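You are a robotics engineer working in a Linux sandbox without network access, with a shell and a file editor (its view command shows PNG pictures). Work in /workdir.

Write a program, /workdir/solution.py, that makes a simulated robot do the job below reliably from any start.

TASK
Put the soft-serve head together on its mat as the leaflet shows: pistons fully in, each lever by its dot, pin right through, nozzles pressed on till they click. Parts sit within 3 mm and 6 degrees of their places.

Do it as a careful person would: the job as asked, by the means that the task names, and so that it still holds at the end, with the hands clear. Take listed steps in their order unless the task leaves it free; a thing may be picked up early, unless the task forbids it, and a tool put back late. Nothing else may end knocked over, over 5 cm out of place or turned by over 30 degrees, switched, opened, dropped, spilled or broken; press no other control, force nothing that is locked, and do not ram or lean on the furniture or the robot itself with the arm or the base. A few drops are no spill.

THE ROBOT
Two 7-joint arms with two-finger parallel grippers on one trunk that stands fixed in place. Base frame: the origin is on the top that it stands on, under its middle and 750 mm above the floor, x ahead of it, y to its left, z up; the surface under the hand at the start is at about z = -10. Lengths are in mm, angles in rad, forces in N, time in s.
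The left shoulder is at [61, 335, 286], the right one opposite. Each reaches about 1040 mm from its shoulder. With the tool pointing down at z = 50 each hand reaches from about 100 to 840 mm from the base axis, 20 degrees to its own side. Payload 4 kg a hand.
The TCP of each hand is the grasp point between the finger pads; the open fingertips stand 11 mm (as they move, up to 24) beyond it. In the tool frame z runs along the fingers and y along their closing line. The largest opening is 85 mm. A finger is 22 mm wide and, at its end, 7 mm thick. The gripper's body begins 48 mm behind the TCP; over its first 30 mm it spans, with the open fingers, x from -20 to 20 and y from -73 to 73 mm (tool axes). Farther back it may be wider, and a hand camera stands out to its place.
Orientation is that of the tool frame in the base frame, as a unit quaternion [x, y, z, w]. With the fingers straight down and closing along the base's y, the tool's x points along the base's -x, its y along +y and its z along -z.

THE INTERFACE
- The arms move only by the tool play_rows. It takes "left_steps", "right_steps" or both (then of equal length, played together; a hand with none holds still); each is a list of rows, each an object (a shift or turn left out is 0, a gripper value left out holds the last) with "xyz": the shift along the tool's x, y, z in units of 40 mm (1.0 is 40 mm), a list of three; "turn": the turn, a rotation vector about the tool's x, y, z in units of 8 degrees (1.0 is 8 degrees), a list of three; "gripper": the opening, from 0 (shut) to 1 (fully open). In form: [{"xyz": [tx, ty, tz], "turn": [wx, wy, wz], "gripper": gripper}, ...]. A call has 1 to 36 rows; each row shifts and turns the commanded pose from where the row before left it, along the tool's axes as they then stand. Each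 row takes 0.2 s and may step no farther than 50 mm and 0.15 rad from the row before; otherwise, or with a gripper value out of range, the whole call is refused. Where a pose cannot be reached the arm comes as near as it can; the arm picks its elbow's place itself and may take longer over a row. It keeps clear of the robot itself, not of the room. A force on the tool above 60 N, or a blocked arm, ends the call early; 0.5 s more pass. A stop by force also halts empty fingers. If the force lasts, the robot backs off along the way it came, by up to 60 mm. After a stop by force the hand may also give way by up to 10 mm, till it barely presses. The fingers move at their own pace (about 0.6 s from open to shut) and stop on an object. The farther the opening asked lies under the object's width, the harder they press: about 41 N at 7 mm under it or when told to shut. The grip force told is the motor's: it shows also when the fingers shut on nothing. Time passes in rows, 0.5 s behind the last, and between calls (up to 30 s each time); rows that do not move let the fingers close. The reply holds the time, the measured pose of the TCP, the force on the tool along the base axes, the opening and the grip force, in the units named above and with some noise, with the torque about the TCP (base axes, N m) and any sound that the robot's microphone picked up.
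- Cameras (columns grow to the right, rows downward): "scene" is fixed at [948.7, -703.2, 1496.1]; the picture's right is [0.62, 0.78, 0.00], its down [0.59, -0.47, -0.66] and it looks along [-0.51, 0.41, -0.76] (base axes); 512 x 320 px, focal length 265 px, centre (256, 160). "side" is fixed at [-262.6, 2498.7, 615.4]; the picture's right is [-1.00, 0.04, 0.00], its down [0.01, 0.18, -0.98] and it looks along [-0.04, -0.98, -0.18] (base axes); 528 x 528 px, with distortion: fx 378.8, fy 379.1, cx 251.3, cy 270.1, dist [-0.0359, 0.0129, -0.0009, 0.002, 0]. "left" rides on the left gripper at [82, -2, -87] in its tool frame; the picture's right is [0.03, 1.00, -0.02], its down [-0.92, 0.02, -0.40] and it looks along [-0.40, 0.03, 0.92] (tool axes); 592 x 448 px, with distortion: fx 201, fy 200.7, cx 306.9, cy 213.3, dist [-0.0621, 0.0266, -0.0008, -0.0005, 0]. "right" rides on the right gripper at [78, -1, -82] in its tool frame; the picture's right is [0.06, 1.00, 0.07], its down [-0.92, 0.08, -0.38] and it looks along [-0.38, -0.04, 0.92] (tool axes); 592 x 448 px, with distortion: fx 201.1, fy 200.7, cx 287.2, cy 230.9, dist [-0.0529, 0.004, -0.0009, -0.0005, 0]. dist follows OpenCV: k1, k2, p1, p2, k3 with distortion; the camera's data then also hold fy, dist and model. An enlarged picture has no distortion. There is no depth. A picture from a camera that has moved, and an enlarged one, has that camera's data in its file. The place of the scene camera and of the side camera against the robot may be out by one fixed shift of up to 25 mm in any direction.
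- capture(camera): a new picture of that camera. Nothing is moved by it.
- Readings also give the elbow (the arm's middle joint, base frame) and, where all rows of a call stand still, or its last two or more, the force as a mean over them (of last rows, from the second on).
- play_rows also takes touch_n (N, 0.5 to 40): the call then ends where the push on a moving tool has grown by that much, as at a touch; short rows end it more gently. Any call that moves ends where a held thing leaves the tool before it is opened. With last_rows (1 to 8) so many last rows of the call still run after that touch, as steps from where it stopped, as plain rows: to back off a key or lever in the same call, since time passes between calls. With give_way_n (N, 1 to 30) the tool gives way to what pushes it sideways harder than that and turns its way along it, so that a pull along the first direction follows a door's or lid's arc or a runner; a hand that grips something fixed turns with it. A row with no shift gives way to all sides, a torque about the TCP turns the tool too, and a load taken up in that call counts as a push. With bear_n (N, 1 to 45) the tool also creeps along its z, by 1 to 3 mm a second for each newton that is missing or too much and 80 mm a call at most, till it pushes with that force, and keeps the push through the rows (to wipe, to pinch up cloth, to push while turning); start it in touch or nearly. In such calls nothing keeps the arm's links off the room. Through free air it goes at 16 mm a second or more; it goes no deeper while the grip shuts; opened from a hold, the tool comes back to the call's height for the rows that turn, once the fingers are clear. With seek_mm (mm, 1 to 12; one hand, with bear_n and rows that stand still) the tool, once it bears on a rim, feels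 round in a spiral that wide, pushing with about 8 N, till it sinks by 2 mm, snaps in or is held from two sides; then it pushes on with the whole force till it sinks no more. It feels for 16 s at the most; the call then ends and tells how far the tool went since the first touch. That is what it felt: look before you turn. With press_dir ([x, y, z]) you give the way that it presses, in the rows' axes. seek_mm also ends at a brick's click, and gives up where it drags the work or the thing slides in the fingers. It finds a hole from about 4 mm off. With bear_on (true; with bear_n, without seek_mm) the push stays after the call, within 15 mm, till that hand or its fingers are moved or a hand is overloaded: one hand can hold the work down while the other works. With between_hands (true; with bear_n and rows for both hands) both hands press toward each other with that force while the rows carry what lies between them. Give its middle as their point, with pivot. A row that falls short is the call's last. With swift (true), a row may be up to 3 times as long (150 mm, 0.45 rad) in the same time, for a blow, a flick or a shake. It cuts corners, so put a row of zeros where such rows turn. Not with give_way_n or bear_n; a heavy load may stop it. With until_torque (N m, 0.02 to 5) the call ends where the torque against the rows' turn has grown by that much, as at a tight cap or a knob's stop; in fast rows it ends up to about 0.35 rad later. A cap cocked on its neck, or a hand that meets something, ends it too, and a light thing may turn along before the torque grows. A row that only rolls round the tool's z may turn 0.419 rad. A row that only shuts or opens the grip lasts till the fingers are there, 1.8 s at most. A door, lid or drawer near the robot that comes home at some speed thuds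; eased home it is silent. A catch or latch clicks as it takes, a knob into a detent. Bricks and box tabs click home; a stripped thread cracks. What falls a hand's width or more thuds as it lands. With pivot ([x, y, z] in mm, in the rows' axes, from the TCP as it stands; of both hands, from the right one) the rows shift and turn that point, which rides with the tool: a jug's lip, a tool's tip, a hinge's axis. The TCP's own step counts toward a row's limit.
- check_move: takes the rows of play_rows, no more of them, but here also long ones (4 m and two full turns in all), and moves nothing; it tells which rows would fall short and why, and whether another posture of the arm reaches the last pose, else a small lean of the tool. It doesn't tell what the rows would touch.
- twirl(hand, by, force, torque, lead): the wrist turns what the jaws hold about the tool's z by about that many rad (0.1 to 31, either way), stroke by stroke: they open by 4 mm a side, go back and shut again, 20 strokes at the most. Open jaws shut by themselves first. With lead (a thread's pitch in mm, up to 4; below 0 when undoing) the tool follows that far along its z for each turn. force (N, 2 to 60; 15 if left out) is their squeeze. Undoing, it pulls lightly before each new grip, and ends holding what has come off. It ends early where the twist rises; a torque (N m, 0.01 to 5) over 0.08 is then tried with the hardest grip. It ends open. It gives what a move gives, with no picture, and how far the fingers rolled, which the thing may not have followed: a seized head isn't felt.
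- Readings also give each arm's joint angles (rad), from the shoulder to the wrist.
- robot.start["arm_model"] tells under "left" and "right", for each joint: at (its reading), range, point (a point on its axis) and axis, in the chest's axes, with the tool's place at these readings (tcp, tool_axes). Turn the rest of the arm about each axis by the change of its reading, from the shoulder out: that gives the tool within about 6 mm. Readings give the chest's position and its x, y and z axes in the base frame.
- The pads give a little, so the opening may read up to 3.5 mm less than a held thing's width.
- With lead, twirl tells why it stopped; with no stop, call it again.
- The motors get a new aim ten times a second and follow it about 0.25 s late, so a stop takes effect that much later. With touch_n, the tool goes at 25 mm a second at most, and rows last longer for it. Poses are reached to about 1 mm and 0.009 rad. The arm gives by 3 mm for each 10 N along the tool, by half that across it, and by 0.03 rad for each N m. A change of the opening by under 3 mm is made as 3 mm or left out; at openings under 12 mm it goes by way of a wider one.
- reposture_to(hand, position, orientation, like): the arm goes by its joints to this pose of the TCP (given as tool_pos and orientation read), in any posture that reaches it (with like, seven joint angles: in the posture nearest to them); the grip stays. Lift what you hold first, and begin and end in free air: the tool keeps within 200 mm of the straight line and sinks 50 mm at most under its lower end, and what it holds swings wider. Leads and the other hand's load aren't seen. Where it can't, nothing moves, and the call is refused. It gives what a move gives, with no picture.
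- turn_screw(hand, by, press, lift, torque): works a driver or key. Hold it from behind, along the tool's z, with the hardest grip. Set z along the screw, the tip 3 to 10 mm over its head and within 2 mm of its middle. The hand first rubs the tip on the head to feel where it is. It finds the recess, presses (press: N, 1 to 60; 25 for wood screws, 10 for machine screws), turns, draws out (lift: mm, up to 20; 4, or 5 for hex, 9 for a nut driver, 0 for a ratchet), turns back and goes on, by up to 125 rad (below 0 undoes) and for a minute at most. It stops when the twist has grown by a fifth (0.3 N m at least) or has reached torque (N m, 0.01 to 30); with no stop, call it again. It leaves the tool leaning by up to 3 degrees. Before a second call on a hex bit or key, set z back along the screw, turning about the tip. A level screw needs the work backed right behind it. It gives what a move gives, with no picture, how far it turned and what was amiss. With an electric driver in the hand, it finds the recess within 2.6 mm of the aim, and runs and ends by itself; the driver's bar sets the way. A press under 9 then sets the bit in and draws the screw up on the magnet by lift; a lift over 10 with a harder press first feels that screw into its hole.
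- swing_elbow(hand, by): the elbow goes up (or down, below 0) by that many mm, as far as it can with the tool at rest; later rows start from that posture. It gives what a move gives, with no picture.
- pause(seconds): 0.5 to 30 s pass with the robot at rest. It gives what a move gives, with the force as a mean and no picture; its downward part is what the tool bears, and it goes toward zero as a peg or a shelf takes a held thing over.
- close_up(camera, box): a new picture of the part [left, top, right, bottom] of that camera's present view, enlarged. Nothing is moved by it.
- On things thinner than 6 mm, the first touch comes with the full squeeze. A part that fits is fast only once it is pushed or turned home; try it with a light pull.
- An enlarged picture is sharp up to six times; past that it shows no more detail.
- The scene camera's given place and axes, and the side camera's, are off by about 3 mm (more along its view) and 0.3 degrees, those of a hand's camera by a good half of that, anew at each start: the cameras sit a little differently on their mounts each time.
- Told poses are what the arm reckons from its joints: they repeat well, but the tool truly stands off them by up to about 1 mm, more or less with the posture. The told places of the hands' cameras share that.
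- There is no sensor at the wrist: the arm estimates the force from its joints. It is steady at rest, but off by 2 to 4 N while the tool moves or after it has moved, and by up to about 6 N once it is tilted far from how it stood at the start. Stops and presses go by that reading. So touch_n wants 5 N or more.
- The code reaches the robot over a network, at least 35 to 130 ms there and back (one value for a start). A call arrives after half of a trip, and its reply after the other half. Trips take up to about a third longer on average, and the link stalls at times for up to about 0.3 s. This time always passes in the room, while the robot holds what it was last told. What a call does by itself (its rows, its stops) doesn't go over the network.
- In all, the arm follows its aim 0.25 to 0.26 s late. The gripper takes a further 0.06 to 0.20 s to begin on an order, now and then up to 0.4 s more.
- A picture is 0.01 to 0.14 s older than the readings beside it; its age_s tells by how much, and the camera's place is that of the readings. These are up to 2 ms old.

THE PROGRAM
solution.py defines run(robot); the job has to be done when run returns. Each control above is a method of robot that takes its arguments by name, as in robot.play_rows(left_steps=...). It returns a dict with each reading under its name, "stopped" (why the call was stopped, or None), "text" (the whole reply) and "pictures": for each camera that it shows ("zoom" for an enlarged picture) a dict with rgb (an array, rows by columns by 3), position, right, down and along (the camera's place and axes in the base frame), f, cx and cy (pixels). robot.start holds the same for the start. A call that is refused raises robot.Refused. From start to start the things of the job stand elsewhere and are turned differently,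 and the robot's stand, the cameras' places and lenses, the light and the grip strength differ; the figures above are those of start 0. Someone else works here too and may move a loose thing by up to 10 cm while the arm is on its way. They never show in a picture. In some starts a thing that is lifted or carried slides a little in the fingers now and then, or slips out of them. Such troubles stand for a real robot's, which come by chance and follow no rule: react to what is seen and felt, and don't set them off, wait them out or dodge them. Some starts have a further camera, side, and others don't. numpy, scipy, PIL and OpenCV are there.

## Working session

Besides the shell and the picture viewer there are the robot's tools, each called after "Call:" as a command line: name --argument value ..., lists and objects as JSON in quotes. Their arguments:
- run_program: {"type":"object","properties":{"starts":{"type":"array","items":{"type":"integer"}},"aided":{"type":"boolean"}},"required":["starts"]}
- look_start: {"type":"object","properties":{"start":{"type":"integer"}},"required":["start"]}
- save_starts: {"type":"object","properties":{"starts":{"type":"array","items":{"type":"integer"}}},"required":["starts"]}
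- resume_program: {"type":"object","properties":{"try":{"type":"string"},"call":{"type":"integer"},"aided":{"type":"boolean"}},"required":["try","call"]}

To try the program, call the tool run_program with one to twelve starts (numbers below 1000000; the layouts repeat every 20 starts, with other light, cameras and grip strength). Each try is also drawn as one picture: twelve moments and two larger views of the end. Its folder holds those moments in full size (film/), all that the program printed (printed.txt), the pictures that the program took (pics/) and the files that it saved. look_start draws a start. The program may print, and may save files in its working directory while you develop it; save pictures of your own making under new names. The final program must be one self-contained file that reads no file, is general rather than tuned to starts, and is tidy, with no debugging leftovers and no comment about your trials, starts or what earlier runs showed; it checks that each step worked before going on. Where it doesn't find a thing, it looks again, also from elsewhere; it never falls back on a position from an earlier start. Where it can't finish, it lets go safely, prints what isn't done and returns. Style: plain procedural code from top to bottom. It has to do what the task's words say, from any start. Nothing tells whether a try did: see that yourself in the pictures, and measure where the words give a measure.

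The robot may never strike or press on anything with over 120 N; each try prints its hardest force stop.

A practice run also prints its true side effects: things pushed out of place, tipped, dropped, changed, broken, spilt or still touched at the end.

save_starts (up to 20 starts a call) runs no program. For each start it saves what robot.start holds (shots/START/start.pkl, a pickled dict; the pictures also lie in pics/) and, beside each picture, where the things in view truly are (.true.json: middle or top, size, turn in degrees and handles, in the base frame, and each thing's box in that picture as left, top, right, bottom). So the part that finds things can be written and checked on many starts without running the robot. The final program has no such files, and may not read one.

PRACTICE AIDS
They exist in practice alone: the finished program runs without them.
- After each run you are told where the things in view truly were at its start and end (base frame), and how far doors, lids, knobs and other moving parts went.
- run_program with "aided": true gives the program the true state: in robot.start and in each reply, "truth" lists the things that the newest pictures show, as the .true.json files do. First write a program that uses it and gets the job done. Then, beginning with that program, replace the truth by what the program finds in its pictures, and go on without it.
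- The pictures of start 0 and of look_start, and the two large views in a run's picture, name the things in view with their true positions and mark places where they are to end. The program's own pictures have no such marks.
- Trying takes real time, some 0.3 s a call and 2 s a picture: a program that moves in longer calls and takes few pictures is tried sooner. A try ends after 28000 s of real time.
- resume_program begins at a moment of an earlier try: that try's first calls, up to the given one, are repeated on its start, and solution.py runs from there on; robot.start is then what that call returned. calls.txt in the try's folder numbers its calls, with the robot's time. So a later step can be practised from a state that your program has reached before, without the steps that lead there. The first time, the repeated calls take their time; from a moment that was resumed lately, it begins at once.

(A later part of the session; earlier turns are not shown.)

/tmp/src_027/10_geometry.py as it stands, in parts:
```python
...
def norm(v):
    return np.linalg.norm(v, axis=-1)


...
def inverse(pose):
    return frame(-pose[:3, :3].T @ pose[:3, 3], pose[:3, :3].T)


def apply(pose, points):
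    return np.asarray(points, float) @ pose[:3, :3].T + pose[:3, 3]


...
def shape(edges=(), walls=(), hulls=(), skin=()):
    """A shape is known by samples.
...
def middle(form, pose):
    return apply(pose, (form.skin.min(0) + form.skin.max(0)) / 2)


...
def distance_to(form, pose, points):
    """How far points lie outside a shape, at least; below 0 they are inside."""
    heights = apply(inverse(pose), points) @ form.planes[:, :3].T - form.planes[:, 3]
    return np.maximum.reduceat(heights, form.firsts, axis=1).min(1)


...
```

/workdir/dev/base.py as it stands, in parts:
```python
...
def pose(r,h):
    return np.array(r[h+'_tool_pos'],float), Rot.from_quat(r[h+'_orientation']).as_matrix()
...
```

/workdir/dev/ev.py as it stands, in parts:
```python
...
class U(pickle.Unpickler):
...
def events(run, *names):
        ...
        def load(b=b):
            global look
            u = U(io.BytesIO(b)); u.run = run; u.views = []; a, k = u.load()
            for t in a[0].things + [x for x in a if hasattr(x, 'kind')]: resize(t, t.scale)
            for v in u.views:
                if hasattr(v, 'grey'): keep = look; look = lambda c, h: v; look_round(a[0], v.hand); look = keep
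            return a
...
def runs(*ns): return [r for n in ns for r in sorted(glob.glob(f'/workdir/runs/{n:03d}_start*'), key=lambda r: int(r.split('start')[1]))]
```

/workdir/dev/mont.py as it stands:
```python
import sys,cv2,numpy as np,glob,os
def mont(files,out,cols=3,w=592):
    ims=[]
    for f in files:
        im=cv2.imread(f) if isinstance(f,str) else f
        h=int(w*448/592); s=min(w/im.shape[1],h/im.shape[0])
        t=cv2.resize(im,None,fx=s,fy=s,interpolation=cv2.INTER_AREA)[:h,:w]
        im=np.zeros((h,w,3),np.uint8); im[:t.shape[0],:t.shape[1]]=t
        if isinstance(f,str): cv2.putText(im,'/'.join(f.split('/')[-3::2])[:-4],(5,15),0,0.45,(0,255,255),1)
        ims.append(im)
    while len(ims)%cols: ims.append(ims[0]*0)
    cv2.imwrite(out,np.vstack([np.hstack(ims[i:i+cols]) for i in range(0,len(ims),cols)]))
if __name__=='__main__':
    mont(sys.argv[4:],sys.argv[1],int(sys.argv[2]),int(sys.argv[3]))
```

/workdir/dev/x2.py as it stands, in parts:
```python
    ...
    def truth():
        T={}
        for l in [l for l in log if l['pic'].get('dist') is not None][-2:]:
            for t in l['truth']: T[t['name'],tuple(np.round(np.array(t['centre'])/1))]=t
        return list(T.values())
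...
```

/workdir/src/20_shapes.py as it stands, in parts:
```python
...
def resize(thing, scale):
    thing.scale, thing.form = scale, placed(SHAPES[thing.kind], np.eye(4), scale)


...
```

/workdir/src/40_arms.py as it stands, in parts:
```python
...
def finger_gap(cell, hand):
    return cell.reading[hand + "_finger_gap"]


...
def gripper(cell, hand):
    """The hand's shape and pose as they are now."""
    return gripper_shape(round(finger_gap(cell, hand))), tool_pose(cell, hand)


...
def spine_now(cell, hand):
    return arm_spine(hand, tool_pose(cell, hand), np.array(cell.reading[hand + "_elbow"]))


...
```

```bash
cd /workdir && cat dev/ev.py; cat dev/base.py; sed -n 120,132p runs/033_start206/calls.txt; sed -n '/^def search/,/^def [a-z]/p' src/50_finding.py; sed -n '/^def find_level/,/^def [a-z]/p' src/50_finding.py
```

```text
import sys, pickle, glob, time, io, json, os; sys.path.insert(0, '/workdir/dev')
for f in sorted(glob.glob('/workdir/src/*.py')): exec(compile(open(f).read(), f, 'exec'))
from mont import mont
np.set_printoptions(precision=2, suppress=True, linewidth=190)
@functools.lru_cache(4)
def pics(run):
    out = {}
    for f in glob.glob(run + '/pics/*.json'):
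        if 'true' in f: continue
        p = json.load(open(f)); out[tuple(p['position']), p['f'], p['cx'], p['cy'], p.get('age_s')] = (f[:-4] + 'png', p)
    return out
class U(pickle.Unpickler):
    def persistent_load(s, p):
        if p[0] == 'none': return None
        if p[0] == 'plain': return p[1]
        if p[0] == 'form': return None if p[1] is None else gripper_shape(p[1])
        f, pic = pics(s.run)[p[1]['key']]; v = as_view(dict(pic, rgb=cv2.imread(f)[:, :, ::-1])); vars(v).update(p[1]); s.views.append(v); return v
def events(run, *names):
    run = run if os.path.isdir(run) else '/workdir/runs/' + run
    out, f = [], open(run + '/events.pkl', 'rb')
    while True:
        try: name, n, truth, b = pickle.load(f)
        except Exception: return out
        def load(b=b):
            global look
            u = U(io.BytesIO(b)); u.run = run; u.views = []; a, k = u.load()
            for t in a[0].things + [x for x in a if hasattr(x, 'kind')]: resize(t, t.scale)
            for v in u.views:
                if hasattr(v, 'grey'): keep = look; look = lambda c, h: v; look_round(a[0], v.hand); look = keep
            return a
        if not names or name in names: out.append(Record(name=name, n=n, truth=truth, load=load))
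NAMES = {'pin': 'pivot pin', 'nozzle': 'star nozzle', 'stopper': 'air bleed stopper', 'block': 'dispenser block'}
def terr(t, truth, pose=None):
    pose = t.pose if pose is None else pose; n = NAMES.get(t.kind, name_of(t))
    if pose is None or n not in truth: return np.full(3, np.nan)
    return min((middle(t.form, pose) - x for x in truth[n]), key=norm)
def draw(view, items, im=None, r=14):
    if im is None: im = view.rgb[:, :, ::-1].copy()
    for form, pose in items:
        P, D, W = outline(form, pose, view.pose[:3, 3]); P = P[W > 0]; W = W[W > 0]; k = visible(view, P, items)
        for p, w in zip(project(view, P[k]), W[k]):
            cv2.circle(im, tuple(int(x) for x in np.round(p * 16)), r, (255, 0, 255) if w > .5 else (255, 128, 0), -1, cv2.LINE_AA, 4)
    return im
def runs(*ns): return [r for n in ns for r in sorted(glob.glob(f'/workdir/runs/{n:03d}_start*'), key=lambda r: int(r.split('start')[1]))]
import numpy as np, cv2, pickle, time
from scipy.spatial.transform import Rotation as Rot

def unit(v):
    v=np.asarray(v,float); return v/np.linalg.norm(v)
def pose(r,h):
    return np.array(r[h+'_tool_pos'],float), Rot.from_quat(r[h+'_orientation']).as_matrix()
def rows_to(p,R,p1,R1,step=45,turn=0.14,n=None):
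    rv=Rot.from_matrix(R.T@R1).as_rotvec()
    if n is None: n=int(max(1,np.ceil(np.linalg.norm(p1-p)/step),np.ceil(np.linalg.norm(rv)/turn)))
    rows=[]
    for i in range(n):
        Ri=R@Rot.from_rotvec(rv*i/n).as_matrix()
        rows.append({'xyz':(Ri.T@(p1-p)/n/40).tolist(),'turn':(rv/n/np.radians(8)).tolist()})
    return rows
class S: pass
def goto(robot,h,p1,R1,**kw):
    p,R=pose(S.r,h)
    rows=rows_to(p,R,np.array(p1,float),R1)
    while rows:
        S.r=robot.play_rows(**{h+'_steps':rows[:36]},**kw); rows=rows[36:]
    p,R=pose(S.r,h)
    print('goto',h,np.round(p1),'err',np.round(p-p1,1),np.round(Rot.from_matrix(R.T@R1).as_rotvec(),3),S.r['stopped'],S.r[h+'_joint angles'],list(S.r['pictures']))
    return S.r
def down(yaw=0,pitch=0):
    return Rot.from_euler('z',yaw,degrees=True).as_matrix()@Rot.from_euler('y',pitch,degrees=True).as_matrix()@np.diag([-1.,1,-1])
def proj(pic,P):
    P=np.asarray(P,float)-pic['position']
    x=P@np.array(pic['right']);y=P@np.array(pic['down']);z=P@np.array(pic['along'])
    x=x/z;y=y/z
    if pic.get('dist') is not None:
        k1,k2,p1,p2,k3=pic['dist'];r2=x*x+y*y;k=1+k1*r2+k2*r2*r2+k3*r2**3
        x,y=x*k+2*p1*x*y+p2*(r2+2*x*x),y*k+p1*(r2+2*y*y)+2*p2*x*y
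    return np.stack([pic['f']*x+pic['cx'],pic.get('fy',pic['f'])*y+pic['cy']],-1)
def things(r,name): return [t for t in r['truth'] if name in t['name']]

def rz(a):
    c,s=np.cos(a),np.sin(a);o=np.zeros_like(c)
    return np.stack([np.stack([c,-s,o],-1),np.stack([s,c,o],-1),np.stack([o,o,o+1],-1)],-2)
def ry(a):
    c,s=np.cos(a),np.sin(a);o=np.zeros_like(c)
    return np.stack([np.stack([c,o,s],-1),np.stack([o,o+1,o],-1),np.stack([-s,o,c],-1)],-2)
def ik(h,p,R,psi=0.):
    sg=1 if h=='left' else -1
    Sh=np.array([60,330*sg,285.8]);W=p-309.5*R[:,2];d=np.linalg.norm(W-Sh);a,b=420.8,314.4
    if d>a+b-3: return None
    u=(W-Sh)/d;up=unit(np.array([0,0,1.])-u*u[2]);sd=np.cross(up,u)
    x=(a*a-b*b+d*d)/(2*d);E=Sh+x*u+np.sqrt(a*a-x*x)*(np.cos(psi)*up+np.sin(psi)*sd)
    e=(E-Sh)/a;f=(W-E)/b
    q1=np.arctan2(e[1],e[0]);q2=np.arccos(e[2]);M=rz(q1)@ry(q2);g=M.T@f
    q3=np.arctan2(g[1],g[0]);q4=np.arccos(g[2]);M=M@rz(q3)@ry(q4)
    N=M.T@R@np.diag([-1.,-1,1])
    q5=np.arctan2(N[1,2],N[0,2]);q6=np.arccos(N[2,2]);q7=np.arctan2(N[2,1],-N[2,0])
    return np.array([-sg*q1,q2,sg*q3,q4,sg*q5,q6,sg*q7])
def repo(robot,h,p,R,psi=0.):
    p=np.array(p,float);q=ik(h,p,R,psi)
    if q is None: print('no ik',p); return None
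    t0=S.r['time_s']
    try: S.r=robot.reposture_to(hand=h,position=p.tolist(),orientation=Rot.from_matrix(R).as_quat().tolist(),like=q.tolist())
    except robot.Refused as e:
        print('refused',np.round(p),np.round(q,2),e); return None
    p1,R1=pose(S.r,h)
    print('repo',h,np.round(p),'err',np.round(p1-p,1),np.round(Rot.from_matrix(R.T@R1).as_rotvec(),3),S.r['stopped'],np.round(q,2),S.r[h+'_joint angles'],'dt',round(S.r['time_s']-t0,1))
    return S.r
def cam_in_tool(r,h):
    p,R=pose(r,h);c=r['pictures'][h]
    return R.T@(c['position']-p),R.T@np.stack([c['right'],c['down'],c['along']],1)
def aim(robot,h,R,target,dist,up=0.25):
    cp,cR=cam_in_tool(robot.start,h)
    d=R@cR@unit([0,-up,1])
    return np.array(target,float)-d*dist-R@cp
def zoom_on(robot,h,P,rad):
    cp,cR=cam_in_tool(robot.start,h);p,R=pose(S.r,h);A=R@cR
    pic=dict(robot.start['pictures'][h],position=p+R@cp,right=A[:,0],down=A[:,1],along=A[:,2])
    P=np.array(P,float)
    c=proj(pic,P+rad*np.r_[np.eye(3),-np.eye(3)]@A.T);lo=c.min(0);hi=c.max(0);c=(lo+hi)/2
    w=min(295,max(50,(hi[0]-lo[0])/2,(hi[1]-lo[1])/2*592/448));hh=w*448/592
    cx=np.clip(c[0],w,592-w); cy=np.clip(c[1],hh,448-hh)
    r=robot.close_up(camera=h,box=[int(cx-w),int(cy-hh),int(cx+w),int(cy+hh)])
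    z=r['pictures']['zoom'];z['tool']=pose(S.r,h);z['hand']=h;z['truth']=r.get('truth');z['gap']=S.r[h+'_finger_gap']
    return z
def tool(yaw,tilt=0,toward=0):
    """camera stands toward azimuth yaw; tool leans (wrist moves) by tilt toward azimuth toward"""
    t=np.radians(toward)
    return Rot.from_rotvec(np.radians(tilt)*np.array([-np.sin(t),np.cos(t),0])).as_matrix()@down(yaw+180)
120 251.4 s close_up
121 251.5 s close_up
122 254.4 s play_rows
123 267.2 s reposture_to
124 267.3 s close_up
125 268.4 s play_rows
126 269.4 s play_rows
127 270.8 s play_rows
128 276.3 s play_rows
129 277.3 s play_rows
130 278.5 s play_rows
131 284.8 s reposture_to
132 285.9 s reposture_to
def search(cell, things, around, viewpoints=VIEWPOINTS):
    """Looks at a place on the table from one side after another till the things are found."""
    hand = max(HANDS, key=lambda hand: (cell.held[hand] is None, around[1] * SIDE[hand]))
    around, wides, sightings = np.r_[around[:2], cell.table], [], collections.defaultdict(list)
    for azimuth, elevation, distance in viewpoints:
        if missing(things) and watch(cell, hand, around, slope_up(azimuth * SIDE[hand], elevation), distance):
            wides.append(look_round(cell, hand))
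            for thing in things:
                if thing.kind in PATCHES:
                    find_level(cell, thing, wides, around, 170)
            for colour in dict.fromkeys(thing.colour for thing in missing(things) if thing.colour):
                parts = [thing for thing in missing(things) if thing.colour == colour]
                spot(cell, hand, wides[-1], parts, around, sightings[colour])


def find_level(cell, thing, views, around, radius):
    """Finds a big thing that stands level on the table. Tells if it did."""
    guesses = [thing.pose]
    if thing.pose is None:
        guesses = [shifted(guess, shift) for guess in level_guesses(cell, thing, views, around, radius)
                   for shift in level_grid((0, 0), 12, 12, 0).reshape(-1, 3)]
    pose = best_fit(views, thing.form, guesses, 11, 16, hold=STANDING if cell.parts else LEVEL)
    found, wanted = count_edges(views, thing.form, pose, 2)
    if found > max(30, wanted * (0.3 if thing is cell.leaflet else 0.15)):
        thing.pose = pose
    return thing.pose is not None


def calibrate(cell, pad_views, block_views):
```

```bash
cd /workdir && cat > dev/cradle.py <<'EOF'
exec(open('/workdir/dev/ev.py').read())
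import re
for run in runs(27, 28, 32, 33):
    ev = events(run, 'best_pick')
    if not ev: continue
    e = ev[0]; cell, part = e.load(); b = next(t for t in cell.things if t.kind == 'piston board')
    if b.pose is None or 'piston drying board' not in e.truth: print(run[-12:], 'no board'); continue
    A, s = b.pose[:3, :3], b.scale; tb = e.truth['piston drying board'][0]
    err = (b.pose[:3, 3] - tb) @ A
    true = sorted(((p - tb) @ A / s for p in e.truth['piston']), key=lambda p: p[0])
    est = sorted((apply(inverse(b.pose), middle(p.form, p.pose)) / s for p in cell.parts[:3] if p.pose is not None), key=lambda p: p[0])
    L = open(run + '/log.txt').read(); bad = len(re.findall(r'close_on  left piston -> False', L))
    t = len([m for m in re.findall(r'glide left 25 10 \w+ off \[(.*?)\].*\n.*close_on  left piston', L) if float(m.split()[-1]) > 2])
    print(run[-12:], f's={s:.2f} err', err[:2], 'true y', np.array([p[1] for p in true]), 'est y', np.array([p[1] for p in est]), 'x', np.array([p[0] for p in est]).round(0), 'fail', bad, 'touch', t)
EOF
python dev/cradle.py 2>&1 | cut -c1-170
```

```text
027_start140 s=0.96 err [-0.22  1.15] true y [-34.98 -34.74 -34.5 ] est y [-35.18 -35.02 -35.22] x [-74.   1.  74.] fail 0 touch 0
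027_start141 s=0.93 err [0.82 1.34] true y [-35.51 -35.11 -34.71] est y [-36.09 -35.93 -35.79] x [-75.   0.  75.] fail 0 touch 0
027_start145 s=1.00 err [1.58 1.73] true y [-33.97 -34.37 -34.99] est y [-34.8 -35.5 -35.5] x [-76.  -2.  75.] fail 0 touch 0
027_start146 s=0.93 err [ 0.25 -0.71] true y [-35.35 -35.47 -34.52] est y [-34.37 -34.2  -34.08] x [-75.  -0.  75.] fail 0 touch 0
027_start147 s=1.00 err [-0.43  1.56] true y [-35.05 -34.43 -33.82] est y [-36.23 -36.05 -35.69] x [-75.  -0.  75.] fail 0 touch 0
027_start148 s=0.98 err [-0.63  1.67] true y [-34.87 -34.88 -34.64] est y [-36.47 -35.99 -35.84] x [-75.   0.  74.] fail 6 touch 0
027_start149 s=1.03 err [0.92 0.46] true y [-34.17 -34.55 -34.02] est y [-34.67 -34.65 -34.74] x [-75.   0.  75.] fail 0 touch 0
027_start150 s=1.01 err [-0.48  1.05] true y [-34.93 -34.86 -34.94] est y [-36.17 -35.7  -35.87] x [-76.   0.  75.] fail 6 touch 0
027_start151 s=0.97 err [0.52 0.09] true y [-33.83 -34.08 -34.34] est y [-34.13 -34.15 -34.32] x [-75.  -0.  75.] fail 0 touch 0
027_start152 s=1.03 err [-0.53  1.67] true y [-35.23 -35.14 -35.13] est y [-36.48 -36.31 -36.16] x [-75.  -1.  74.] fail 0 touch 0
027_start155 s=0.99 err [ 0.09 -0.46] true y [-35.46 -34.72 -34.97] est y [-35.52 -35.23 -35.06] x [-75.   0.  75.] fail 0 touch 0
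027_start158 s=1.06 err [-0.06 -0.18] true y [-34.41 -34.12 -34.21] est y [-34.23 -34.19 -34.12] x [-75.   0.  75.] fail 0 touch 3
028_start161 s=0.93 err [0.49 0.24] true y [-34.01 -34.9  -34.77] est y [-34.19 -34.66 -34.37] x [-76.  -1.  75.] fail 0 touch 0
028_start162 s=1.08 err [1.27 0.44] true y [-34.94 -35.   -34.93] est y [-35.23 -35.11 -34.99] x [-76.  -1.  74.] fail 0 touch 0
028_start163 s=1.02 err [-1.26  0.8 ] true y [-34.55 -34.65 -35.23] est y [-35.79 -35.75 -35.89] x [-75.   0.  75.] fail 0 touch 0
028_start164 s=1.03 err [ 0.53 -1.01] true y [-35.26 -35.43 -44.19] est y [-35.04 -34.98 -44.27] x [-75.  -1.  75.] fail 0 touch 0
028_start166 s=0.93 err [-0.06 -0.81] true y [-35.26 -35.51 -34.68] est y [-34.58 -34.58 -34.57] x [-75.   0.  75.] fail 0 touch 0
028_start168 s=0.98 err [0.62 0.53] true y [-34.76 -34.98 -34.94] est y [-35.4  -35.18 -35.25] x [-75.   0.  74.] fail 0 touch 0
028_start170 s=1.00 err [-0.21 -1.13] true y [-35.27 -33.94 -34.77] est y [-34.46 -33.8  -33.75] x [-76.   0.  75.] fail 0 touch 0
028_start173 s=0.94 err [-0.22  2.48] true y [-34.17 -34.77 -34.75] est y [-36.32 -36.22 -35.7 ] x [-73.   0.  77.] fail 0 touch 0
028_start174 s=0.93 err [0.15 0.38] true y [-35.87 -35.23 -35.28] est y [-34.58 -34.34 -34.26] x [-75.   0.  75.] fail 0 touch 0
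028_start176 s=0.98 err [0.22 0.53] true y [-33.63 -34.56 -35.05] est y [-34.51 -34.76 -35.26] x [-75.   0.  75.] fail 0 touch 1
028_start177 s=0.96 err [ 1.42 -0.81] true y [-35.06 -35.35 -34.63] est y [-34.81 -34.94 -34.91] x [-75.  -0.  75.] fail 0 touch 0
028_start179 s=1.02 err [0.23 0.45] true y [-35.08 -34.69 -35.27] est y [-35.4  -35.42 -35.34] x [-75.   0.  75.] fail 0 touch 1
032_start180 s=0.96 err [0.1  0.74] true y [-34.48 -34.67 -34.86] est y [-34.86 -34.98 -35.3 ] x [-75.   0.  74.] fail 0 touch 0
032_start182 s=1.07 err [-0.94  0.68] true y [-35.19 -35.11 -34.88] est y [-35.61 -35.46 -35.19] x [-75.   0.  75.] fail 0 touch 0
032_start183 s=1.03 err [0.02 0.82] true y [-34.5  -34.47 -34.04] est y [-35.93 -35.91 -35.91] x [-75.  -0.  75.] fail 0 touch 0
032_start185 s=1.00 err [1.19 0.71] true y [-34.83 -34.58 -34.51] est y [-35.03 -35.33 -35.12] x [-75.  -1.  75.] fail 0 touch 0
032_start188 s=0.98 err [0.69 0.25] true y [-34.63 -34.93 -34.98] est y [-34.11 -33.93 -35.59] x [-75.   0.  74.] fail 0 touch 0
032_start189 s=1.04 err [0.16 0.35] true y [-33.92 -34.51 -34.19] est y [-33.87 -33.79 -34.03] x [-75.  -0.  76.] fail 0 touch 0
032_start191 s=0.97 err [ 0.35 -0.27] true y [-33.85 -33.99 -34.13] est y [-33.88 -34.01 -34.16] x [-74.   0.  75.] fail 0 touch 0
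032_start192 s=1.03 err [0.54 0.41] true y [-35.1  -35.14 -35.25] est y [-35.78 -35.77 -35.74] x [-76.  -1.  74.] fail 0 touch 0
032_start193 s=0.94 err [0.93 1.26] true y [-34.34 -34.79 -34.61] est y [-35.62 -35.75 -35.39] x [-75.  -1.  75.] fail 0 touch 0
032_start195 s=0.98 err [1.61 0.13] true y [-35.28 -34.77 -35.26] est y [-34.86 -34.82 -34.69] x [-75.  -0.  75.] fail 0 touch 0
032_start196 s=0.98 err [0.1  0.46] true y [-33.92 -34.6  -34.85] est y [-35.09 -35.29 -35.45] x [-75.   0.  75.] fail 1 touch 2
032_start198 s=1.06 err [-0.06  1.28] true y [-34.33 -34.09 -34.25] est y [-35.32 -35.44 -35.59] x [-75.   0.  75.] fail 0 touch 0
033_start163 s=1.02 err [-1.29 -7.01] true y [-34.56 -34.64 -35.21] est y [-28.14 -28.1  -27.91] x [-75.   0.  75.] fail 0 touch 0
033_start180 s=0.96 err [0.3  0.54] true y [-34.61 -34.64 -34.68] est y [-34.98 -34.99 -35.2 ] x [-75.   0.  74.] fail 0 touch 0
033_start182 s=1.07 err [-1.3   0.99] true y [-34.96 -35.1  -35.1 ] est y [-35.63 -35.64 -35.63] x [-74.   1.  76.] fail 0 touch 0
033_start183 s=1.02 err [-0.2   0.39] true y [-34.57 -34.49 -33.99] est y [-35.64 -35.55 -35.48] x [-75.   0.  75.] fail 0 touch 0
033_start192 s=1.03 err [0.49 0.7 ] true y [-35.1  -35.16 -35.29] est y [-35.73 -35.8  -35.8 ] x [-76.  -1.  74.] fail 0 touch 0
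033_start201 s=0.93 err [1.69 0.82] true y [-35.29 -35.09 -34.89] est y [-35.55 -35.89 -36.02] x [-76.  -1.  75.] fail 1 touch 1
033_start204 s=1.02 err [-0.54  1.15] true y [-35.43 -35.47 -44.13] est y [-35.66 -35.47 -44.79] x [-74.  -1.  75.] fail 0 touch 0
033_start205 s=1.00 err [-0.15  1.63] true y [-34.57 -34.4  -34.41] est y [-35.   -34.79 -34.42] x [-75.  -1.  75.] fail 0 touch 0
033_start206 s=0.93 err [0.6  1.29] true y [-35.24 -34.29 -34.41] est y [-35.62 -35.59 -35.51] x [-75.  -0.  74.] fail 1 touch 0
033_start208 s=0.98 err [-0.07  0.48] true y [-34.56 -35.05 -35.29] est y [-35.43 -35.53 -35.73] x [-75.  -0.  75.] fail 0 touch 0
033_start209 s=1.03 err [0.97 0.59] true y [-34.18 -34.57 -34.05] est y [-34.44 -34.49 -34.51] x [-75.  -0.  75.] fail 0 touch 0
033_start210 s=1.00 err [0.34 0.31] true y [-35.15 -35.   -35.02] est y [-34.89 -34.35 -34.37] x [-77.  -0.  75.] fail 0 touch 0
```

```bash
cd /workdir && grep -E " #(59[0-9]|60[01]|62[0-9]|63[0-9]) " runs/033_start201/log.txt | cut -c1-420 | awk '!/REFUSED/ || n++<1 || /#62[6-9]/'; sed -n 590,630p runs/033_start201/calls.txt | tr '\n' ';'; grep -l "leant on" runs/0[23]*/log.txt | xargs grep "leant on" | cut -c1-200
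```

```text
1089.2 #590 c216 . . .  glide right 160 True off [ 4.57 -0.27 -0.3 ] rot [ 0.42 -0.64 -0.03] F [9.68 0.75 0.6 ] oth [-10.34   0.72   7.9 ] [648.4 -53.8  80.7]
1089.9 #591 c216 . . .  glide right 160 True off [ 9.72 -2.99  1.34] rot [ 0.31 -1.59 -0.13] F [18.55 -0.65  0.2 ] oth [-17.47   3.4    9.4 ] [648.4 -56.2  82.2]
1090.9 #592 c216 . . .  glide right 50 True off [ 0.95 -1.62 -0.  ] rot [-0.29 -0.2  -0.06] F [ 4.   -2.12  0.6 ] oth [-0.01 -2.    4.3 ] [649.3 -55.2  81. ]
1090.9 #592 c216 . .  press -> False
1094.8 #596 c216 . .  look_over  [pin] 
1107.4 #600 c217 . . .  TEXT play_rows the right wrist leant on something, up to 9 N
1108.8 #601 c217 . . .  REFUSED reposture_to it found no way there; nothing moved (array([ 0.59,  0.87, -0.01,  1.15,  0.42,  1.09,  2.34]), array([ 0.59,  0.62, -0.01,  1.22,  0.42,  1.16,  2.34]), array([640.3, -71.6, 130.5]), array([618.23, -92.37, 258.09]))
1108.8 #622 c220 . . .  follow block False 0.47 [621] 1 moved [ 0.    0.   -0.03] 0.0deg err[-0.82  2.14  0.98] 
1108.8 #622 c220 . . .  follow block False 0.47 [621] 9 moved [ 0.    0.   -0.03] 0.0deg err[-0.82  2.14  0.98] 
1108.8 #622 c225 . . .  follow block True 0.47 [621] 435 moved [25.42 22.12  0.01] 5.4deg err[0.02 0.32 1.03] 
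1108.8 #622 c225 . . .  follow pin True 0.42 [621, 622] 1 moved [ 0.06  0.03 -0.02] 0.0deg err[0.45 0.53 0.98] seat[ 0.03 -0.02  0.06] tilt[ 0. -0.]
1108.8 #622 c225 . . .  follow pin False 0.39 [621, 622] 8 moved [-7.42  0.46 -0.02] 0.0deg err[0.45 0.53 0.98] seat[ 0.03 -0.02  0.06] tilt[ 0. -0.]
1108.8 #622 c225 . . .  follow pin False 0.11 [621, 622] 87 moved [-77.81   4.5   -0.02] 0.0deg err[0.45 0.53 0.98] seat[ 0.03 -0.02  0.06] tilt[ 0. -0.]
1108.8 #622 c225  look_over  list12 
1108.8 #623 c226 .  TEXT reposture_to the right wrist leant on something, up to 9 N
1131.1 #628 c226 .  follow block True 0.60 [627] 1 moved [ 0.47  0.58 -0.12] 0.2deg err[0.49 0.9  0.9 ] 
1131.1 #628 c226 .  follow piston True 0.60 [627, 628] 1 moved [ 0.25  1.49 -0.07] 0.0deg err[0.84 0.6  1.69] seat[0.16 0.07 1.5 ] tilt[0. 0.]
1131.1 #628 c226 .  follow piston False 0.60 [627, 628] 8 moved [-0.21 -6.   -0.07] 0.0deg err[0.84 0.6  1.69] seat[0.16 0.07 1.5 ] tilt[0. 0.]
1131.1 #628 c227 .  follow piston False 0.24 [627, 628] 32 moved [ -2.01 -35.94  -0.07] 0.0deg err[0.84 0.6  1.69] seat[0.16 0.07 1.5 ] tilt[0. 0.]
1131.1 #628 c227 .  follow piston True 0.62 [627, 628] 1 moved [-0.06  1.32  0.  ] 0.0deg err[0.72 0.53 1.76] seat[-0.14 -0.    1.31] tilt[-0.  0.]
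1131.1 #628 c227 .  follow piston False 0.62 [627, 628] 8 moved [-0.51 -6.17  0.  ] 0.0deg err[0.72 0.53 1.76] seat[-0.14 -0.    1.31] tilt[-0.  0.]
1131.1 #628 c227 .  follow piston False 0.22 [627, 628] 32 moved [ -2.31 -36.11   0.  ] 0.0deg err[0.72 0.53 1.76] seat[-0.14 -0.    1.31] tilt[-0.  0.]
1131.1 #628 c227 .  follow piston True 0.57 [627, 628] 1 moved [-0.17  0.44  0.  ] 0.0deg err[0.78 0.76 1.76] seat[-0.2  -0.    0.43] tilt[-0.  0.]
1131.1 #628 c227 .  follow piston False 0.57 [627, 628] 8 moved [-0.62 -7.04  0.  ] 0.0deg err[0.78 0.76 1.76] seat[-0.2  -0.    0.43] tilt[-0.  0.]
1131.1 #628 c228 .  follow piston False 0.22 [627, 628] 32 moved [ -2.42 -36.99   0.  ] 0.0deg err[0.78 0.76 1.76] seat[-0.2  -0.    0.43] tilt[-0.  0.]
1131.1 #628 c228 .  follow stopper True 0.48 [627, 628] 1 moved [ 0.23  0.06 -0.71] 0.0deg err[0.13 0.07 0.61] seat[ 0.22  0.07 -0.71] tilt[0. 0.]
1131.1 #628 c228 .  follow stopper False 0.48 [627, 628] 8 moved [ 0.23  0.06 -8.21] 0.0deg err[0.13 0.07 0.61] seat[ 0.22  0.07 -0.71] tilt[0. 0.]
1131.1 #628 c228 .  follow stopper False 0.18 [627, 628] 3 moved [  0.23   0.06 -15.71] 0.0deg err[0.13 0.07 0.61] seat[ 0.22  0.07 -0.71] tilt[0. 0.]
1131.1 #628 c228 .  follow stopper True 0.58 [627, 628] 1 moved [ 0.04  0.12 -0.68] 0.0deg err[1.12 0.23 0.64] seat[ 0.03  0.12 -0.68] tilt[0. 0.]
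1131.1 #628 c228 .  follow stopper False 0.57 [627, 628] 8 moved [ 0.04  0.12 -8.18] 0.0deg err[1.12 0.23 0.64] seat[ 0.03  0.12 -0.68] tilt[0. 0.]
1131.1 #628 c228 .  follow stopper False 0.16 [627, 628] 3 moved [  0.04   0.12 -15.68] 0.0deg err[1.12 0.23 0.64] seat[ 0.03  0.12 -0.68] tilt[0. 0.]
1131.1 #628 c228 .  follow brown lever True 0.51 [627, 628] 1 moved [-0.36  0.38 -0.18] 0.5deg err[1.02 0.51 0.78] seat[-0.21  0.21 -0.14] tilt[-0.34  0.32] roll0.2
1131.1 #628 c228 .  follow brown lever False 0.51 [627, 628] 8 moved [-0.36  0.38 -7.68] 0.5deg err[1.02 0.51 0.78] seat[-0.21  0.21 -0.14] tilt[-0.34  0.32] roll0.2
1131.1 #628 c229 .  follow brown lever False 0.20 [627, 628] 4 moved [ -0.36   0.38 -16.68] 0.5deg err[1.02 0.51 0.78] seat[-0.21  0.21 -0.14] tilt[-0.34  0.32] roll0.2
1131.1 #628 c229 .  follow yellow lever True 0.55 [627, 628] 1 moved [-0.51  0.12 -0.09] 0.3deg err[1.04 0.35 0.86] seat[-0.43  0.   -0.07] tilt[-0.19  0.19] roll0.0
1131.1 #628 c229 .  follow yellow lever False 0.55 [627, 628] 8 moved [-0.51  0.12 -7.59] 0.3deg err[1.04 0.35 0.86] seat[-0.43  0.   -0.07] tilt[-0.19  0.19] roll0.0
1131.1 #628 c229 .  follow yellow lever False 0.28 [627, 628] 4 moved [ -0.51   0.12 -16.59] 0.3deg err[1.04 0.35 0.86] seat[-0.43  0.   -0.07] tilt[-0.19  0.19] roll0.0
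1131.1 #628 c229 .  follow pink lever True 0.56 [627, 628] 1 moved [-0.44 -0.3  -0.01] 0.9deg err[0.29 1.03 0.94] seat[-0.44 -0.33 -0.01] tilt[-0.18  0.01] roll-0.9
1131.1 #628 c230 .  follow pink lever False 0.56 [627, 628] 8 moved [-0.44 -0.3  -7.51] 0.9deg err[0.29 1.03 0.94] seat[-0.44 -0.33 -0.01] tilt[-0.18  0.01] roll-0.9
1131.1 #628 c230 .  follow pink lever False 0.31 [627, 628] 4 moved [ -0.44  -0.3  -16.51] 0.9deg err[0.29 1.03 0.94] seat[-0.44 -0.33 -0.01] tilt[-0.18  0.01] roll-0.9
1131.1 #628 c230 .  follow pin True 0.56 [627, 628] 1 moved [-0.05  0.16 -0.02] 0.0deg err[0.9  1.23 0.85] seat[ 0.16 -0.02 -0.06] tilt[0. 0.]
1131.1 #628 c230 .  follow pin False 0.56 [627, 628] 8 moved [-7.53  0.61 -0.02] 0.0deg err[0.9  1.23 0.85] seat[ 0.16 -0.02 -0.06] tilt[0. 0.]
1131.1 #628 c230 .  follow pin False 0.18 [627, 628] 53 moved [-52.45   3.31  -0.02] 0.0deg err[0.9  1.23 0.85] seat[ 0.16 -0.02 -0.06] tilt[0. 0.]
1141.0 #629 c230  stand_aside  left -> True
1149.4 #630 c230  stand_aside  right -> True
590 1090.9 s play_rows;591 1091.7 s play_rows;592 1092.9 s play_rows;593 1093.7 s play_rows;594 1094.8 s play_rows;595 1099.1 s reposture_to;596 1105.5 s reposture_to;597 1107.4 s reposture_to;598 1108.8 s play_rows;599 1113.4 s close_up;600 1113.5 s close_up;601 1124.0 s reposture_to;602 1125.6 s reposture_to;603 1129.5 s reposture_to;604 1131.1 s play_rows;605 1131.2 s close_up;606 1131.3 s close_up;607 1141.0 s reposture_to;608 1149.4 s reposture_to;runs/021_start118/log.txt: 174.7 #78 c81 . .  TEXT play_rows the left wrist leant on something, up to 49 N / stopped in row 4 (left hand): the arm was blocked; the commanded pose is now the measured o
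runs/021_start118/log.txt: 176.0 #79 c81 . .  TEXT play_rows the left wrist leant on something, up to 9 N / heard: thud
runs/021_start118/log.txt: 176.9 #80 c81 . . .  TEXT play_rows the left wrist leant on something, up to 77 N / stopped in row 3 (left hand): the arm was blocked (hand on something outside); the comman
runs/021_start118/log.txt: 178.3 #81 c81 . . .  TEXT reposture_to the left wrist leant on something, up to 37 N
runs/033_start201/log.txt:1107.4 #600 c217 . . .  TEXT play_rows the right wrist leant on something, up to 9 N
runs/033_start201/log.txt:1108.8 #623 c226 .  TEXT reposture_to the right wrist leant on something, up to 9 N
```

```bash
cd /workdir && ls runs/033_start201/o05[6-9]* runs/033_start201/o06* | tr '\n' ' '; python - <<'EOF'
import cv2
a=cv2.imread('/workdir/runs/033_start201/film/10_1035s.png'); b=cv2.imread('/workdir/runs/033_start201/film/11_1149s.png'); print(a.shape)
import numpy as np
h,w=a.shape[:2]
cv2.imwrite('/workdir/v/a.jpg', cv2.resize(np.hstack([a[:int(h*.8),int(w*.1):int(w*.8)],b[:int(h*.8),int(w*.1):int(w*.8)]]),None,fx=2,fy=2,interpolation=cv2.INTER_CUBIC))
EOF
```

```text
runs/033_start201/o0560.jpg runs/033_start201/o0563.jpg runs/033_start201/o0564.jpg runs/033_start201/o0566.jpg runs/033_start201/o0567.jpg runs/033_start201/o0570.jpg runs/033_start201/o0571.jpg runs/033_start201/o0573.jpg runs/033_start201/o0576.jpg runs/033_start201/o0577.jpg runs/033_start201/o0584.jpg runs/033_start201/o0587.jpg runs/033_start201/o0621.jpg runs/033_start201/o0622.jpg runs/033_start201/o0627.jpg runs/033_start201/o0628.jpg (400, 640, 3)
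```

View /workdir/v/a.jpg

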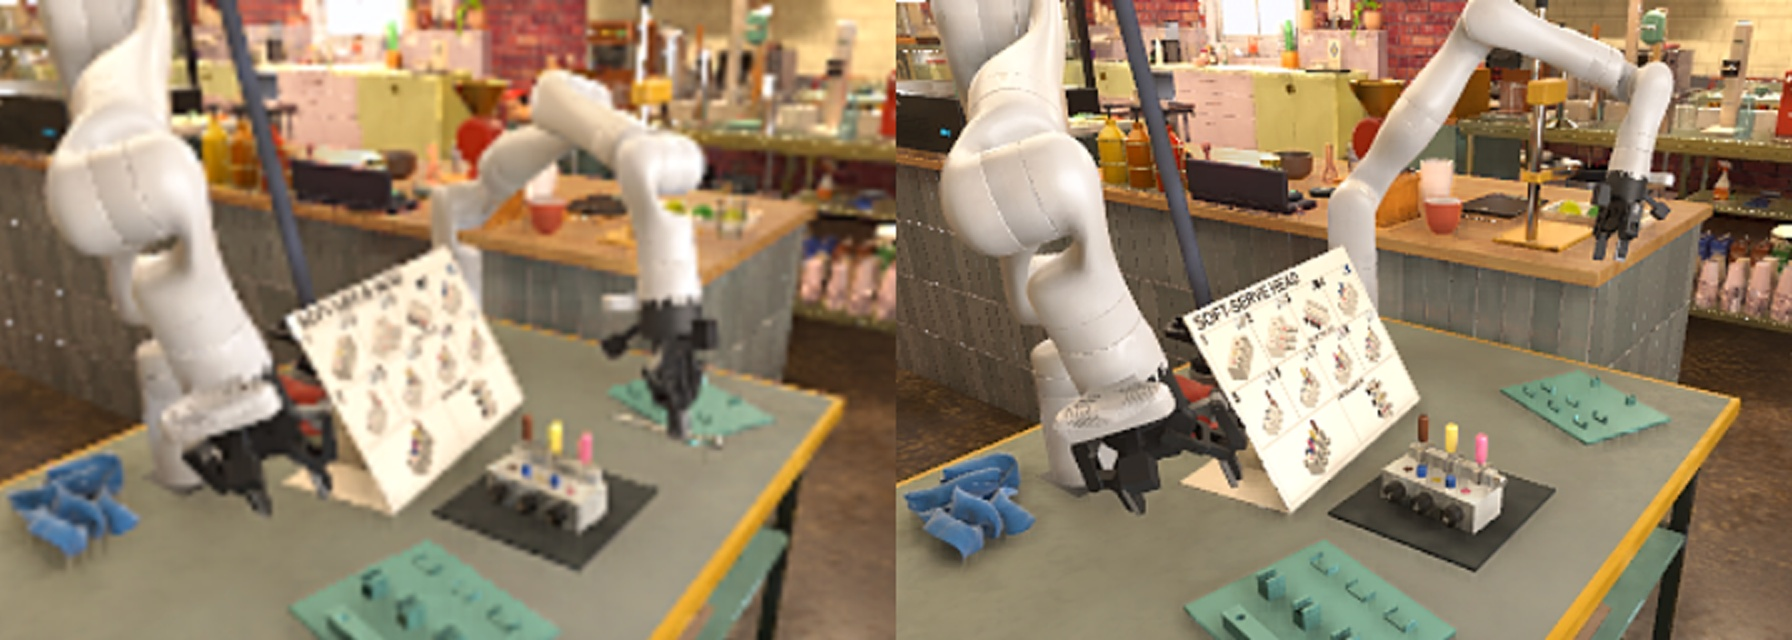

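```bash
cd /workdir && cat > /tmp/x.py <<'EOF'
exec(open('/workdir/dev/ev.py').read())
for e in events('033_start201', 'travel'):
    if 596 <= e.n <= 601:
        cell = e.load()[0]
        (fl, pl), (fr, pr) = gripper(cell, 'left'), gripper(cell, 'right')
        P = apply(pl, fl.skin); d = distance_to(fr, pr, P); i = np.argsort(d)[:3]
        print(e.n, finger_gap(cell,'left'), finger_gap(cell,'right'), pl[:3,3], pl[:3,2], pr[:3,3], pr[:3,2], pr[:3,0])
        print('   d', d[i], 'left pts', fl.skin[i].tolist(), 'in right', apply(inverse(pr), P[i]).round(0).tolist())
        sp = spine_now(cell, 'right'); D = norm(P[:, None] - sp); k = np.unravel_index(D.argmin(), D.shape); print('   spine', D.min(), k[1], fl.skin[k[0]], apply(inverse(pr), P[k[0]]))
        print('   spine-spine', norm(spine_now(cell,'left')[:,None]-sp).min())
EOF
python /tmp/x.py; python dev/mont.py v/a.jpg 2 600 runs/033_start201/o0621.jpg runs/033_start201/o0622.jpg
```

```text
596 0.0 0.0 [436.9 -63.6 108.4] [ 0.33 -0.26 -0.91] [638.2 -70.8 126.5] [ 0.25 -0.26 -0.93] [-0.97 -0.02 -0.25]
   d [48.87 48.88 48.88] left pts [[-55.0, -18.0, -78.0], [-55.0, -9.0, -78.0], [-55.0, 0.0, -78.0]] in right [[151.0, -15.0, -117.0], [151.0, -6.0, -117.0], [151.0, 3.0, -117.0]]
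   spine 154.84136731090882 26 [ -55.    0. -122.] [ 154.56    2.88 -161.17]
   spine-spine 171.126855790204
600 84.3 0.0 [565.9  93.4 318.1] [ 0.12 -0.54 -0.83] [640.3 -71.6 130.5] [ 0.25 -0.26 -0.93] [-0.97 -0.02 -0.26]
   d [15.05 15.09 15.52] left pts [[7.333333333333332, 49.5, 11.623099167742637], [11.0, 49.5, 11.623099167742637], [3.666666666666666, 49.5, 11.623099167742637]] in right [[13.0, 57.0, -240.0], [9.0, 57.0, -239.0], [16.0, 57.0, -240.0]]
   spine 44.495744327257356 19 [ 14.    76.   -31.38] [   0.02   44.25 -287.38]
   spine-spine 181.23657244395451
601 84.3 0.0 [565.9  93.4 318.1] [ 0.12 -0.54 -0.83] [640.3 -71.6 130.5] [ 0.25 -0.26 -0.93] [-0.97 -0.02 -0.26]
   d [15.05 15.09 15.52] left pts [[7.333333333333332, 49.5, 11.623099167742637], [11.0, 49.5, 11.623099167742637], [3.666666666666666, 49.5, 11.623099167742637]] in right [[13.0, 57.0, -240.0], [9.0, 57.0, -239.0], [16.0, 57.0, -240.0]]
   spine 44.495744327257356 19 [ 14.    76.   -31.38] [   0.02   44.25 -287.38]
   spine-spine 181.23657244395451
```

View /workdir/v/a.jpg

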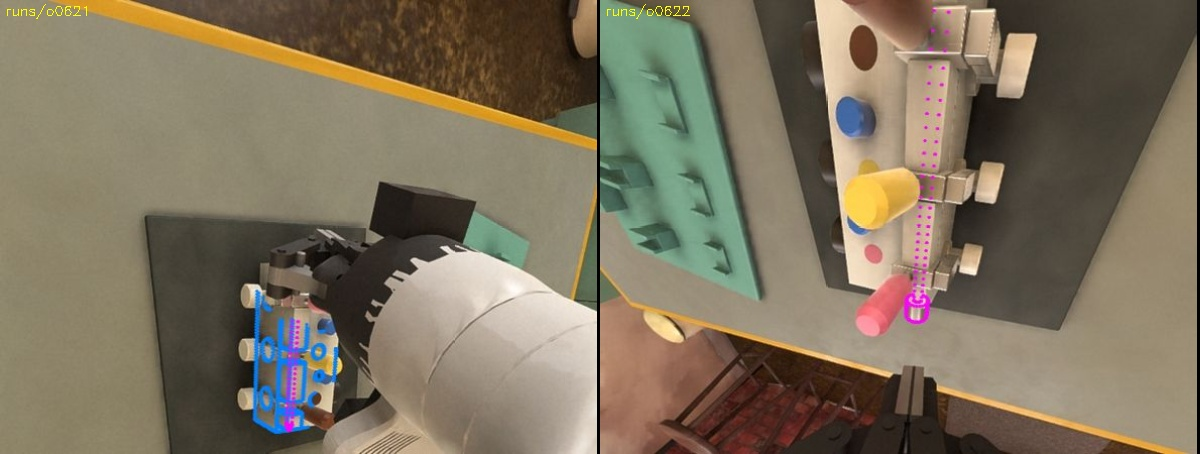

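```bash
cd /workdir && grep -n "blocked" runs/033_start180/log.txt | cut -c1-160; n=$(grep -n "blocked" runs/033_start180/log.txt | tail -1 | cut -d: -f1); sed -n "$((n-14)),$((n+8))p" runs/033_start180/log.txt | cut -c1-250 | sed 's/  */ /g'; echo; n=$(grep -n "blocked" runs/033_start180/log.txt | head -1 | cut -d: -f1); sed -n "$((n-8)),$((n+6))p" runs/033_start180/log.txt | cut -c1-250 | sed 's/  */ /g'
```

```text
234: 537.9 #275 c141 . . . .  TEXT play_rows stopped in row 1 (right hand): the arm was blocked; the commanded pose is now the measured one
360: 785.1 #404 c161 . . . .  TEXT play_rows stopped in row 1 (right hand): the arm was blocked (hand on something outside); the commanded pose is now the measu
382: 817.5 #427 c162 . . . .  TEXT play_rows heard: snap / stopped in row 1 (right hand): the arm was blocked; the commanded pose is now the measured one
 792.0 #410 c161 . press_home nozzle 
 792.0 #410 c161 . . best_push right <[587.4 135.9 18.5] z[ 0.75 -0.67 0. ] x[ 0.67 0.75 -0. ]> -> <[594.2 122.1 40.3] z[ 0.07 0.28 -0.96] x[-0.76 0.63 0.13]>
 804.6 #412 c161 . . brace left nozzle [<[595.3 103.9 88.1] z[ 0.07 0.28 -0.96] x[-0.76 0.63 0.13]> <[594.2 122.1 40.3] z[ 0.07 0.28 -0.96] x[-0.76 0.63 0.13]> <[590. 125.8 40.3] z[ 0.07 0.28 -0.96] x[-0.76 0.63 0.13]>] 0 
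 804.6 #412 c161 . . . best_push left <[493.6 220.1 19. ] z[-0.75 0.67 -0. ] x[-0. 0. 1.]> -> <[483. 229.6 41.5] z[ 0.1 -0.09 -0.99] x[-0.74 0.66 -0.14]>
 806.5 #415 c161 . . . follow block True 0.69 [415] 1 moved [0.54 0.75 0.13] 0.1deg err[ 0.73 0.34 -0.24] 
 809.2 #418 c161 . . follow block True 0.77 [418] 1 moved [-0.92 -1.59 -0.22] 0.2deg err[-0.19 -1.26 -0.58] 
 812.4 #420 c162 . . glide right 16 9 True off [ 0.8 -2.68 0.89] rot [-0.19 -0.16 -0.11] F [-0. -2.55 2.5 ] oth [0.44 1.6 0.6 ] [ 486.9 -358.9 41.1]
 812.4 #420 c162 . . press {'right': array([-0.75, 0.67, -0. ]), 'left': array([ 0.75, -0.67, 0. ])} 46 9.00 [ 1.1 0.2 -1.5] 
 813.2 #421 c162 . . . glide right 160 True off [ 0.62 -7.28 0.89] rot [-0.57 -0.29 -0.54] F [ 1.11 -6.79 1. ] oth [ 0.84 12.56 3.8 ] [ 486.7 -358.5 41.1]
 814.1 #422 c162 . . . glide right 160 True off [ 0.36 -12.39 0.99] rot [-0.87 0.07 -0.48] F [ 0.67 -10.8 0.6 ] oth [ 0.67 15.76 3.8 ] [ 486.7 -358.3 41.2]
 815.0 #423 c162 . . . glide right 160 True off [ -0.02 -17.57 1.23] rot [-1.27 -0.17 -0.92] F [ -0.74 -15.82 0.6 ] oth [ 0.3 16.77 3.1 ] [ 486.7 -357.8 41.3]
 815.8 #424 c162 . . . glide right 160 True off [ -0.13 -22.52 1.61] rot [-1.87 -0.15 -1.14] F [ -1.62 -21.44 1.7 ] oth [ 0.38 25.83 4.2 ] [ 487.1 -357.3 41.4]
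 816.7 #425 c162 . . . glide right 160 True off [ -0.46 -27.93 2.56] rot [-1.92 -0.08 -1.57] F [ -1.72 -25.82 1.7 ] oth [ 0.35 27.81 3.5 ] [ 486.9 -356.9 41.9]
 817.5 #426 c162 . . . glide right 160 True off [ -0.51 -32.78 2.88] rot [-2.37 -0.3 -1.81] F [ -1.4 -28.89 1.1 ] oth [-0.76 33.26 2.3 ] [ 487.1 -356.2 41.2]
 817.5 #427 c162 . . . . TEXT play_rows heard: snap / stopped in row 1 (right hand): the arm was blocked; the commanded pose is now the measured one
 818.9 #427 c162 . . . glide right 160 False off [ -0.38 -36.37 4.04] rot [-2.84 0.04 -2.11] F [ 1.02 -0.84 -1.1 ] oth [1.39 3.39 0.3 ] [ 487.3 -354. 41.9]
 819.7 #428 c162 . . . glide right 50 True off [ 0.27 -0.58 -0.51] rot [ 0.1 0.09 -0.17] F [2.57 0.28 0.2 ] oth [0.67 3.15 0. ] [ 486.4 -354.6 39.7]
 819.7 #428 c162 . . press -> True
 824.0 #432 c162 . . look_over [nozzle] 
 833.0 #438 c162 . . . follow block True 0.72 [437] 1 moved [1.03 2.22 0.13] 1.3deg err[-0.16 -0.04 -0.24] 
 833.0 #438 c162 fit_part piston 
 833.0 #438 c162 . press_home piston 
 833.0 #438 c162 . . best_push left <[492.3 221. 19.3] z[-0.76 0.65 -0. ] x[ 0.65 0.76 -0. ]> -> <[481.5 230.3 41.7] z[ 0.11 -0.09 -0.99] x[ 0.75 -0.64 0.14]>

 530.6 #267 c141 . . . . follow nozzle True 0.58 [267] 1 moved [-0.19 0.14 0.12] 0.1deg err[-1.27 -0.58 -0.82] seat[-0.77 0.07 15.32] tilt[-0.09 -0.1 ]
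 533.5 #269 c141 . . . glide right 14 8.5 True off [ 0.34 -6.24 -0.45] rot [-0.26 0.02 -0.35] F [ 1. -7.65 -1. ] oth [-0.42 2.37 1. ] seat[ 0.43 -0.52 6.31] tilt[-0.35 0.26]
 533.5 #269 c141 . . press {'right': array([-0.57, 0.82, -0. ]), 'left': array([ 0.57, -0.82, 0. ])} 40 10.31 [ 0.1 1.1 -1.1] 
 534.4 #270 c141 . . . glide right 160 True off [ 0.84 -12.2 -0.45] rot [-0.62 -0.04 -0.61] F [ 0.2 -14.04 0.7 ] oth [ 0.27 20.66 4.3 ] seat[ 1.01 -0.62 7.6 ] tilt[-0.61 0.62]
 535.3 #271 c141 . . . glide right 160 True off [ 1.73 -17.68 -0.45] rot [-1.21 0.01 -0.81] F [ 2.06 -19.24 -0.3 ] oth [-0.98 21.66 4.3 ] seat[ 1.02 -0.7 5.88] tilt[-0.61 0.93]
 536.2 #272 c141 . . . glide right 160 True off [ 1.83 -20.07 -0.75] rot [-1.64 0.09 -1.02] F [ 1.63 -20.9 -1.2 ] oth [ 0.26 25.18 4.9 ] seat[-0.22 -0.97 0.97] tilt[-0.61 0.83]
 537.1 #273 c141 . . . glide right 160 True off [ 2.04 -27.59 -1.27] rot [-2.04 0.07 -1.48] F [ 0.34 -29.39 -1.1 ] oth [ 2.32 25.69 1.4 ] seat[-0.25 -1.06 0.26] tilt[-0.86 0.77]
 537.9 #274 c141 . . . glide right 160 True off [ 2.29 -34.35 -1.5 ] rot [-2.55 -0. -1.79] F [ 0.53 -34.88 -0.3 ] oth [ 3.37 37.16 2.4 ] seat[-0.01 -0.69 -1.12] tilt[-0.76 0.87]
 537.9 #275 c141 . . . . TEXT play_rows stopped in row 1 (right hand): the arm was blocked; the commanded pose is now the measured one
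 539.2 #275 c141 . . . glide right 160 False off [ 3.26 -45.9 -2.1 ] rot [-4.03 0.04 -0.07] F [ 0.2 0.11 -1.2 ] oth [0.58 3.98 0.5 ] seat[ 0.28 -1.24 2.8 ] tilt[1.29 1.85]
 540.1 #276 c141 . . . glide right 50 True off [ 0.81 -1.34 -0.35] rot [ 0.1 0.08 -0.09] F [-0.04 -1.8 -4.4 ] oth [0.05 2.52 0.4 ] seat[ 0.81 -0.33 3.62] tilt[-0.09 -0.1 ]
 540.1 #276 c141 . . press -> False
 540.1 #276 c141 . . let_go right 40.30 
 545.3 #281 c141 . . follow block True 0.69 [281] 1 moved [ 3.55 -4.77 0. ] 1.3deg err[ 0.34 -0.64 -0.36] 
 545.3 #281 c141 . . follow nozzle False 0.20 [281] 1 moved [ 2.78 -2.45 -0.35] 164.9deg err[-0.33 1.73 -0.17] seat[ 0.81 -0.33 3.62] tilt[-0.09 -0.1 ]
```

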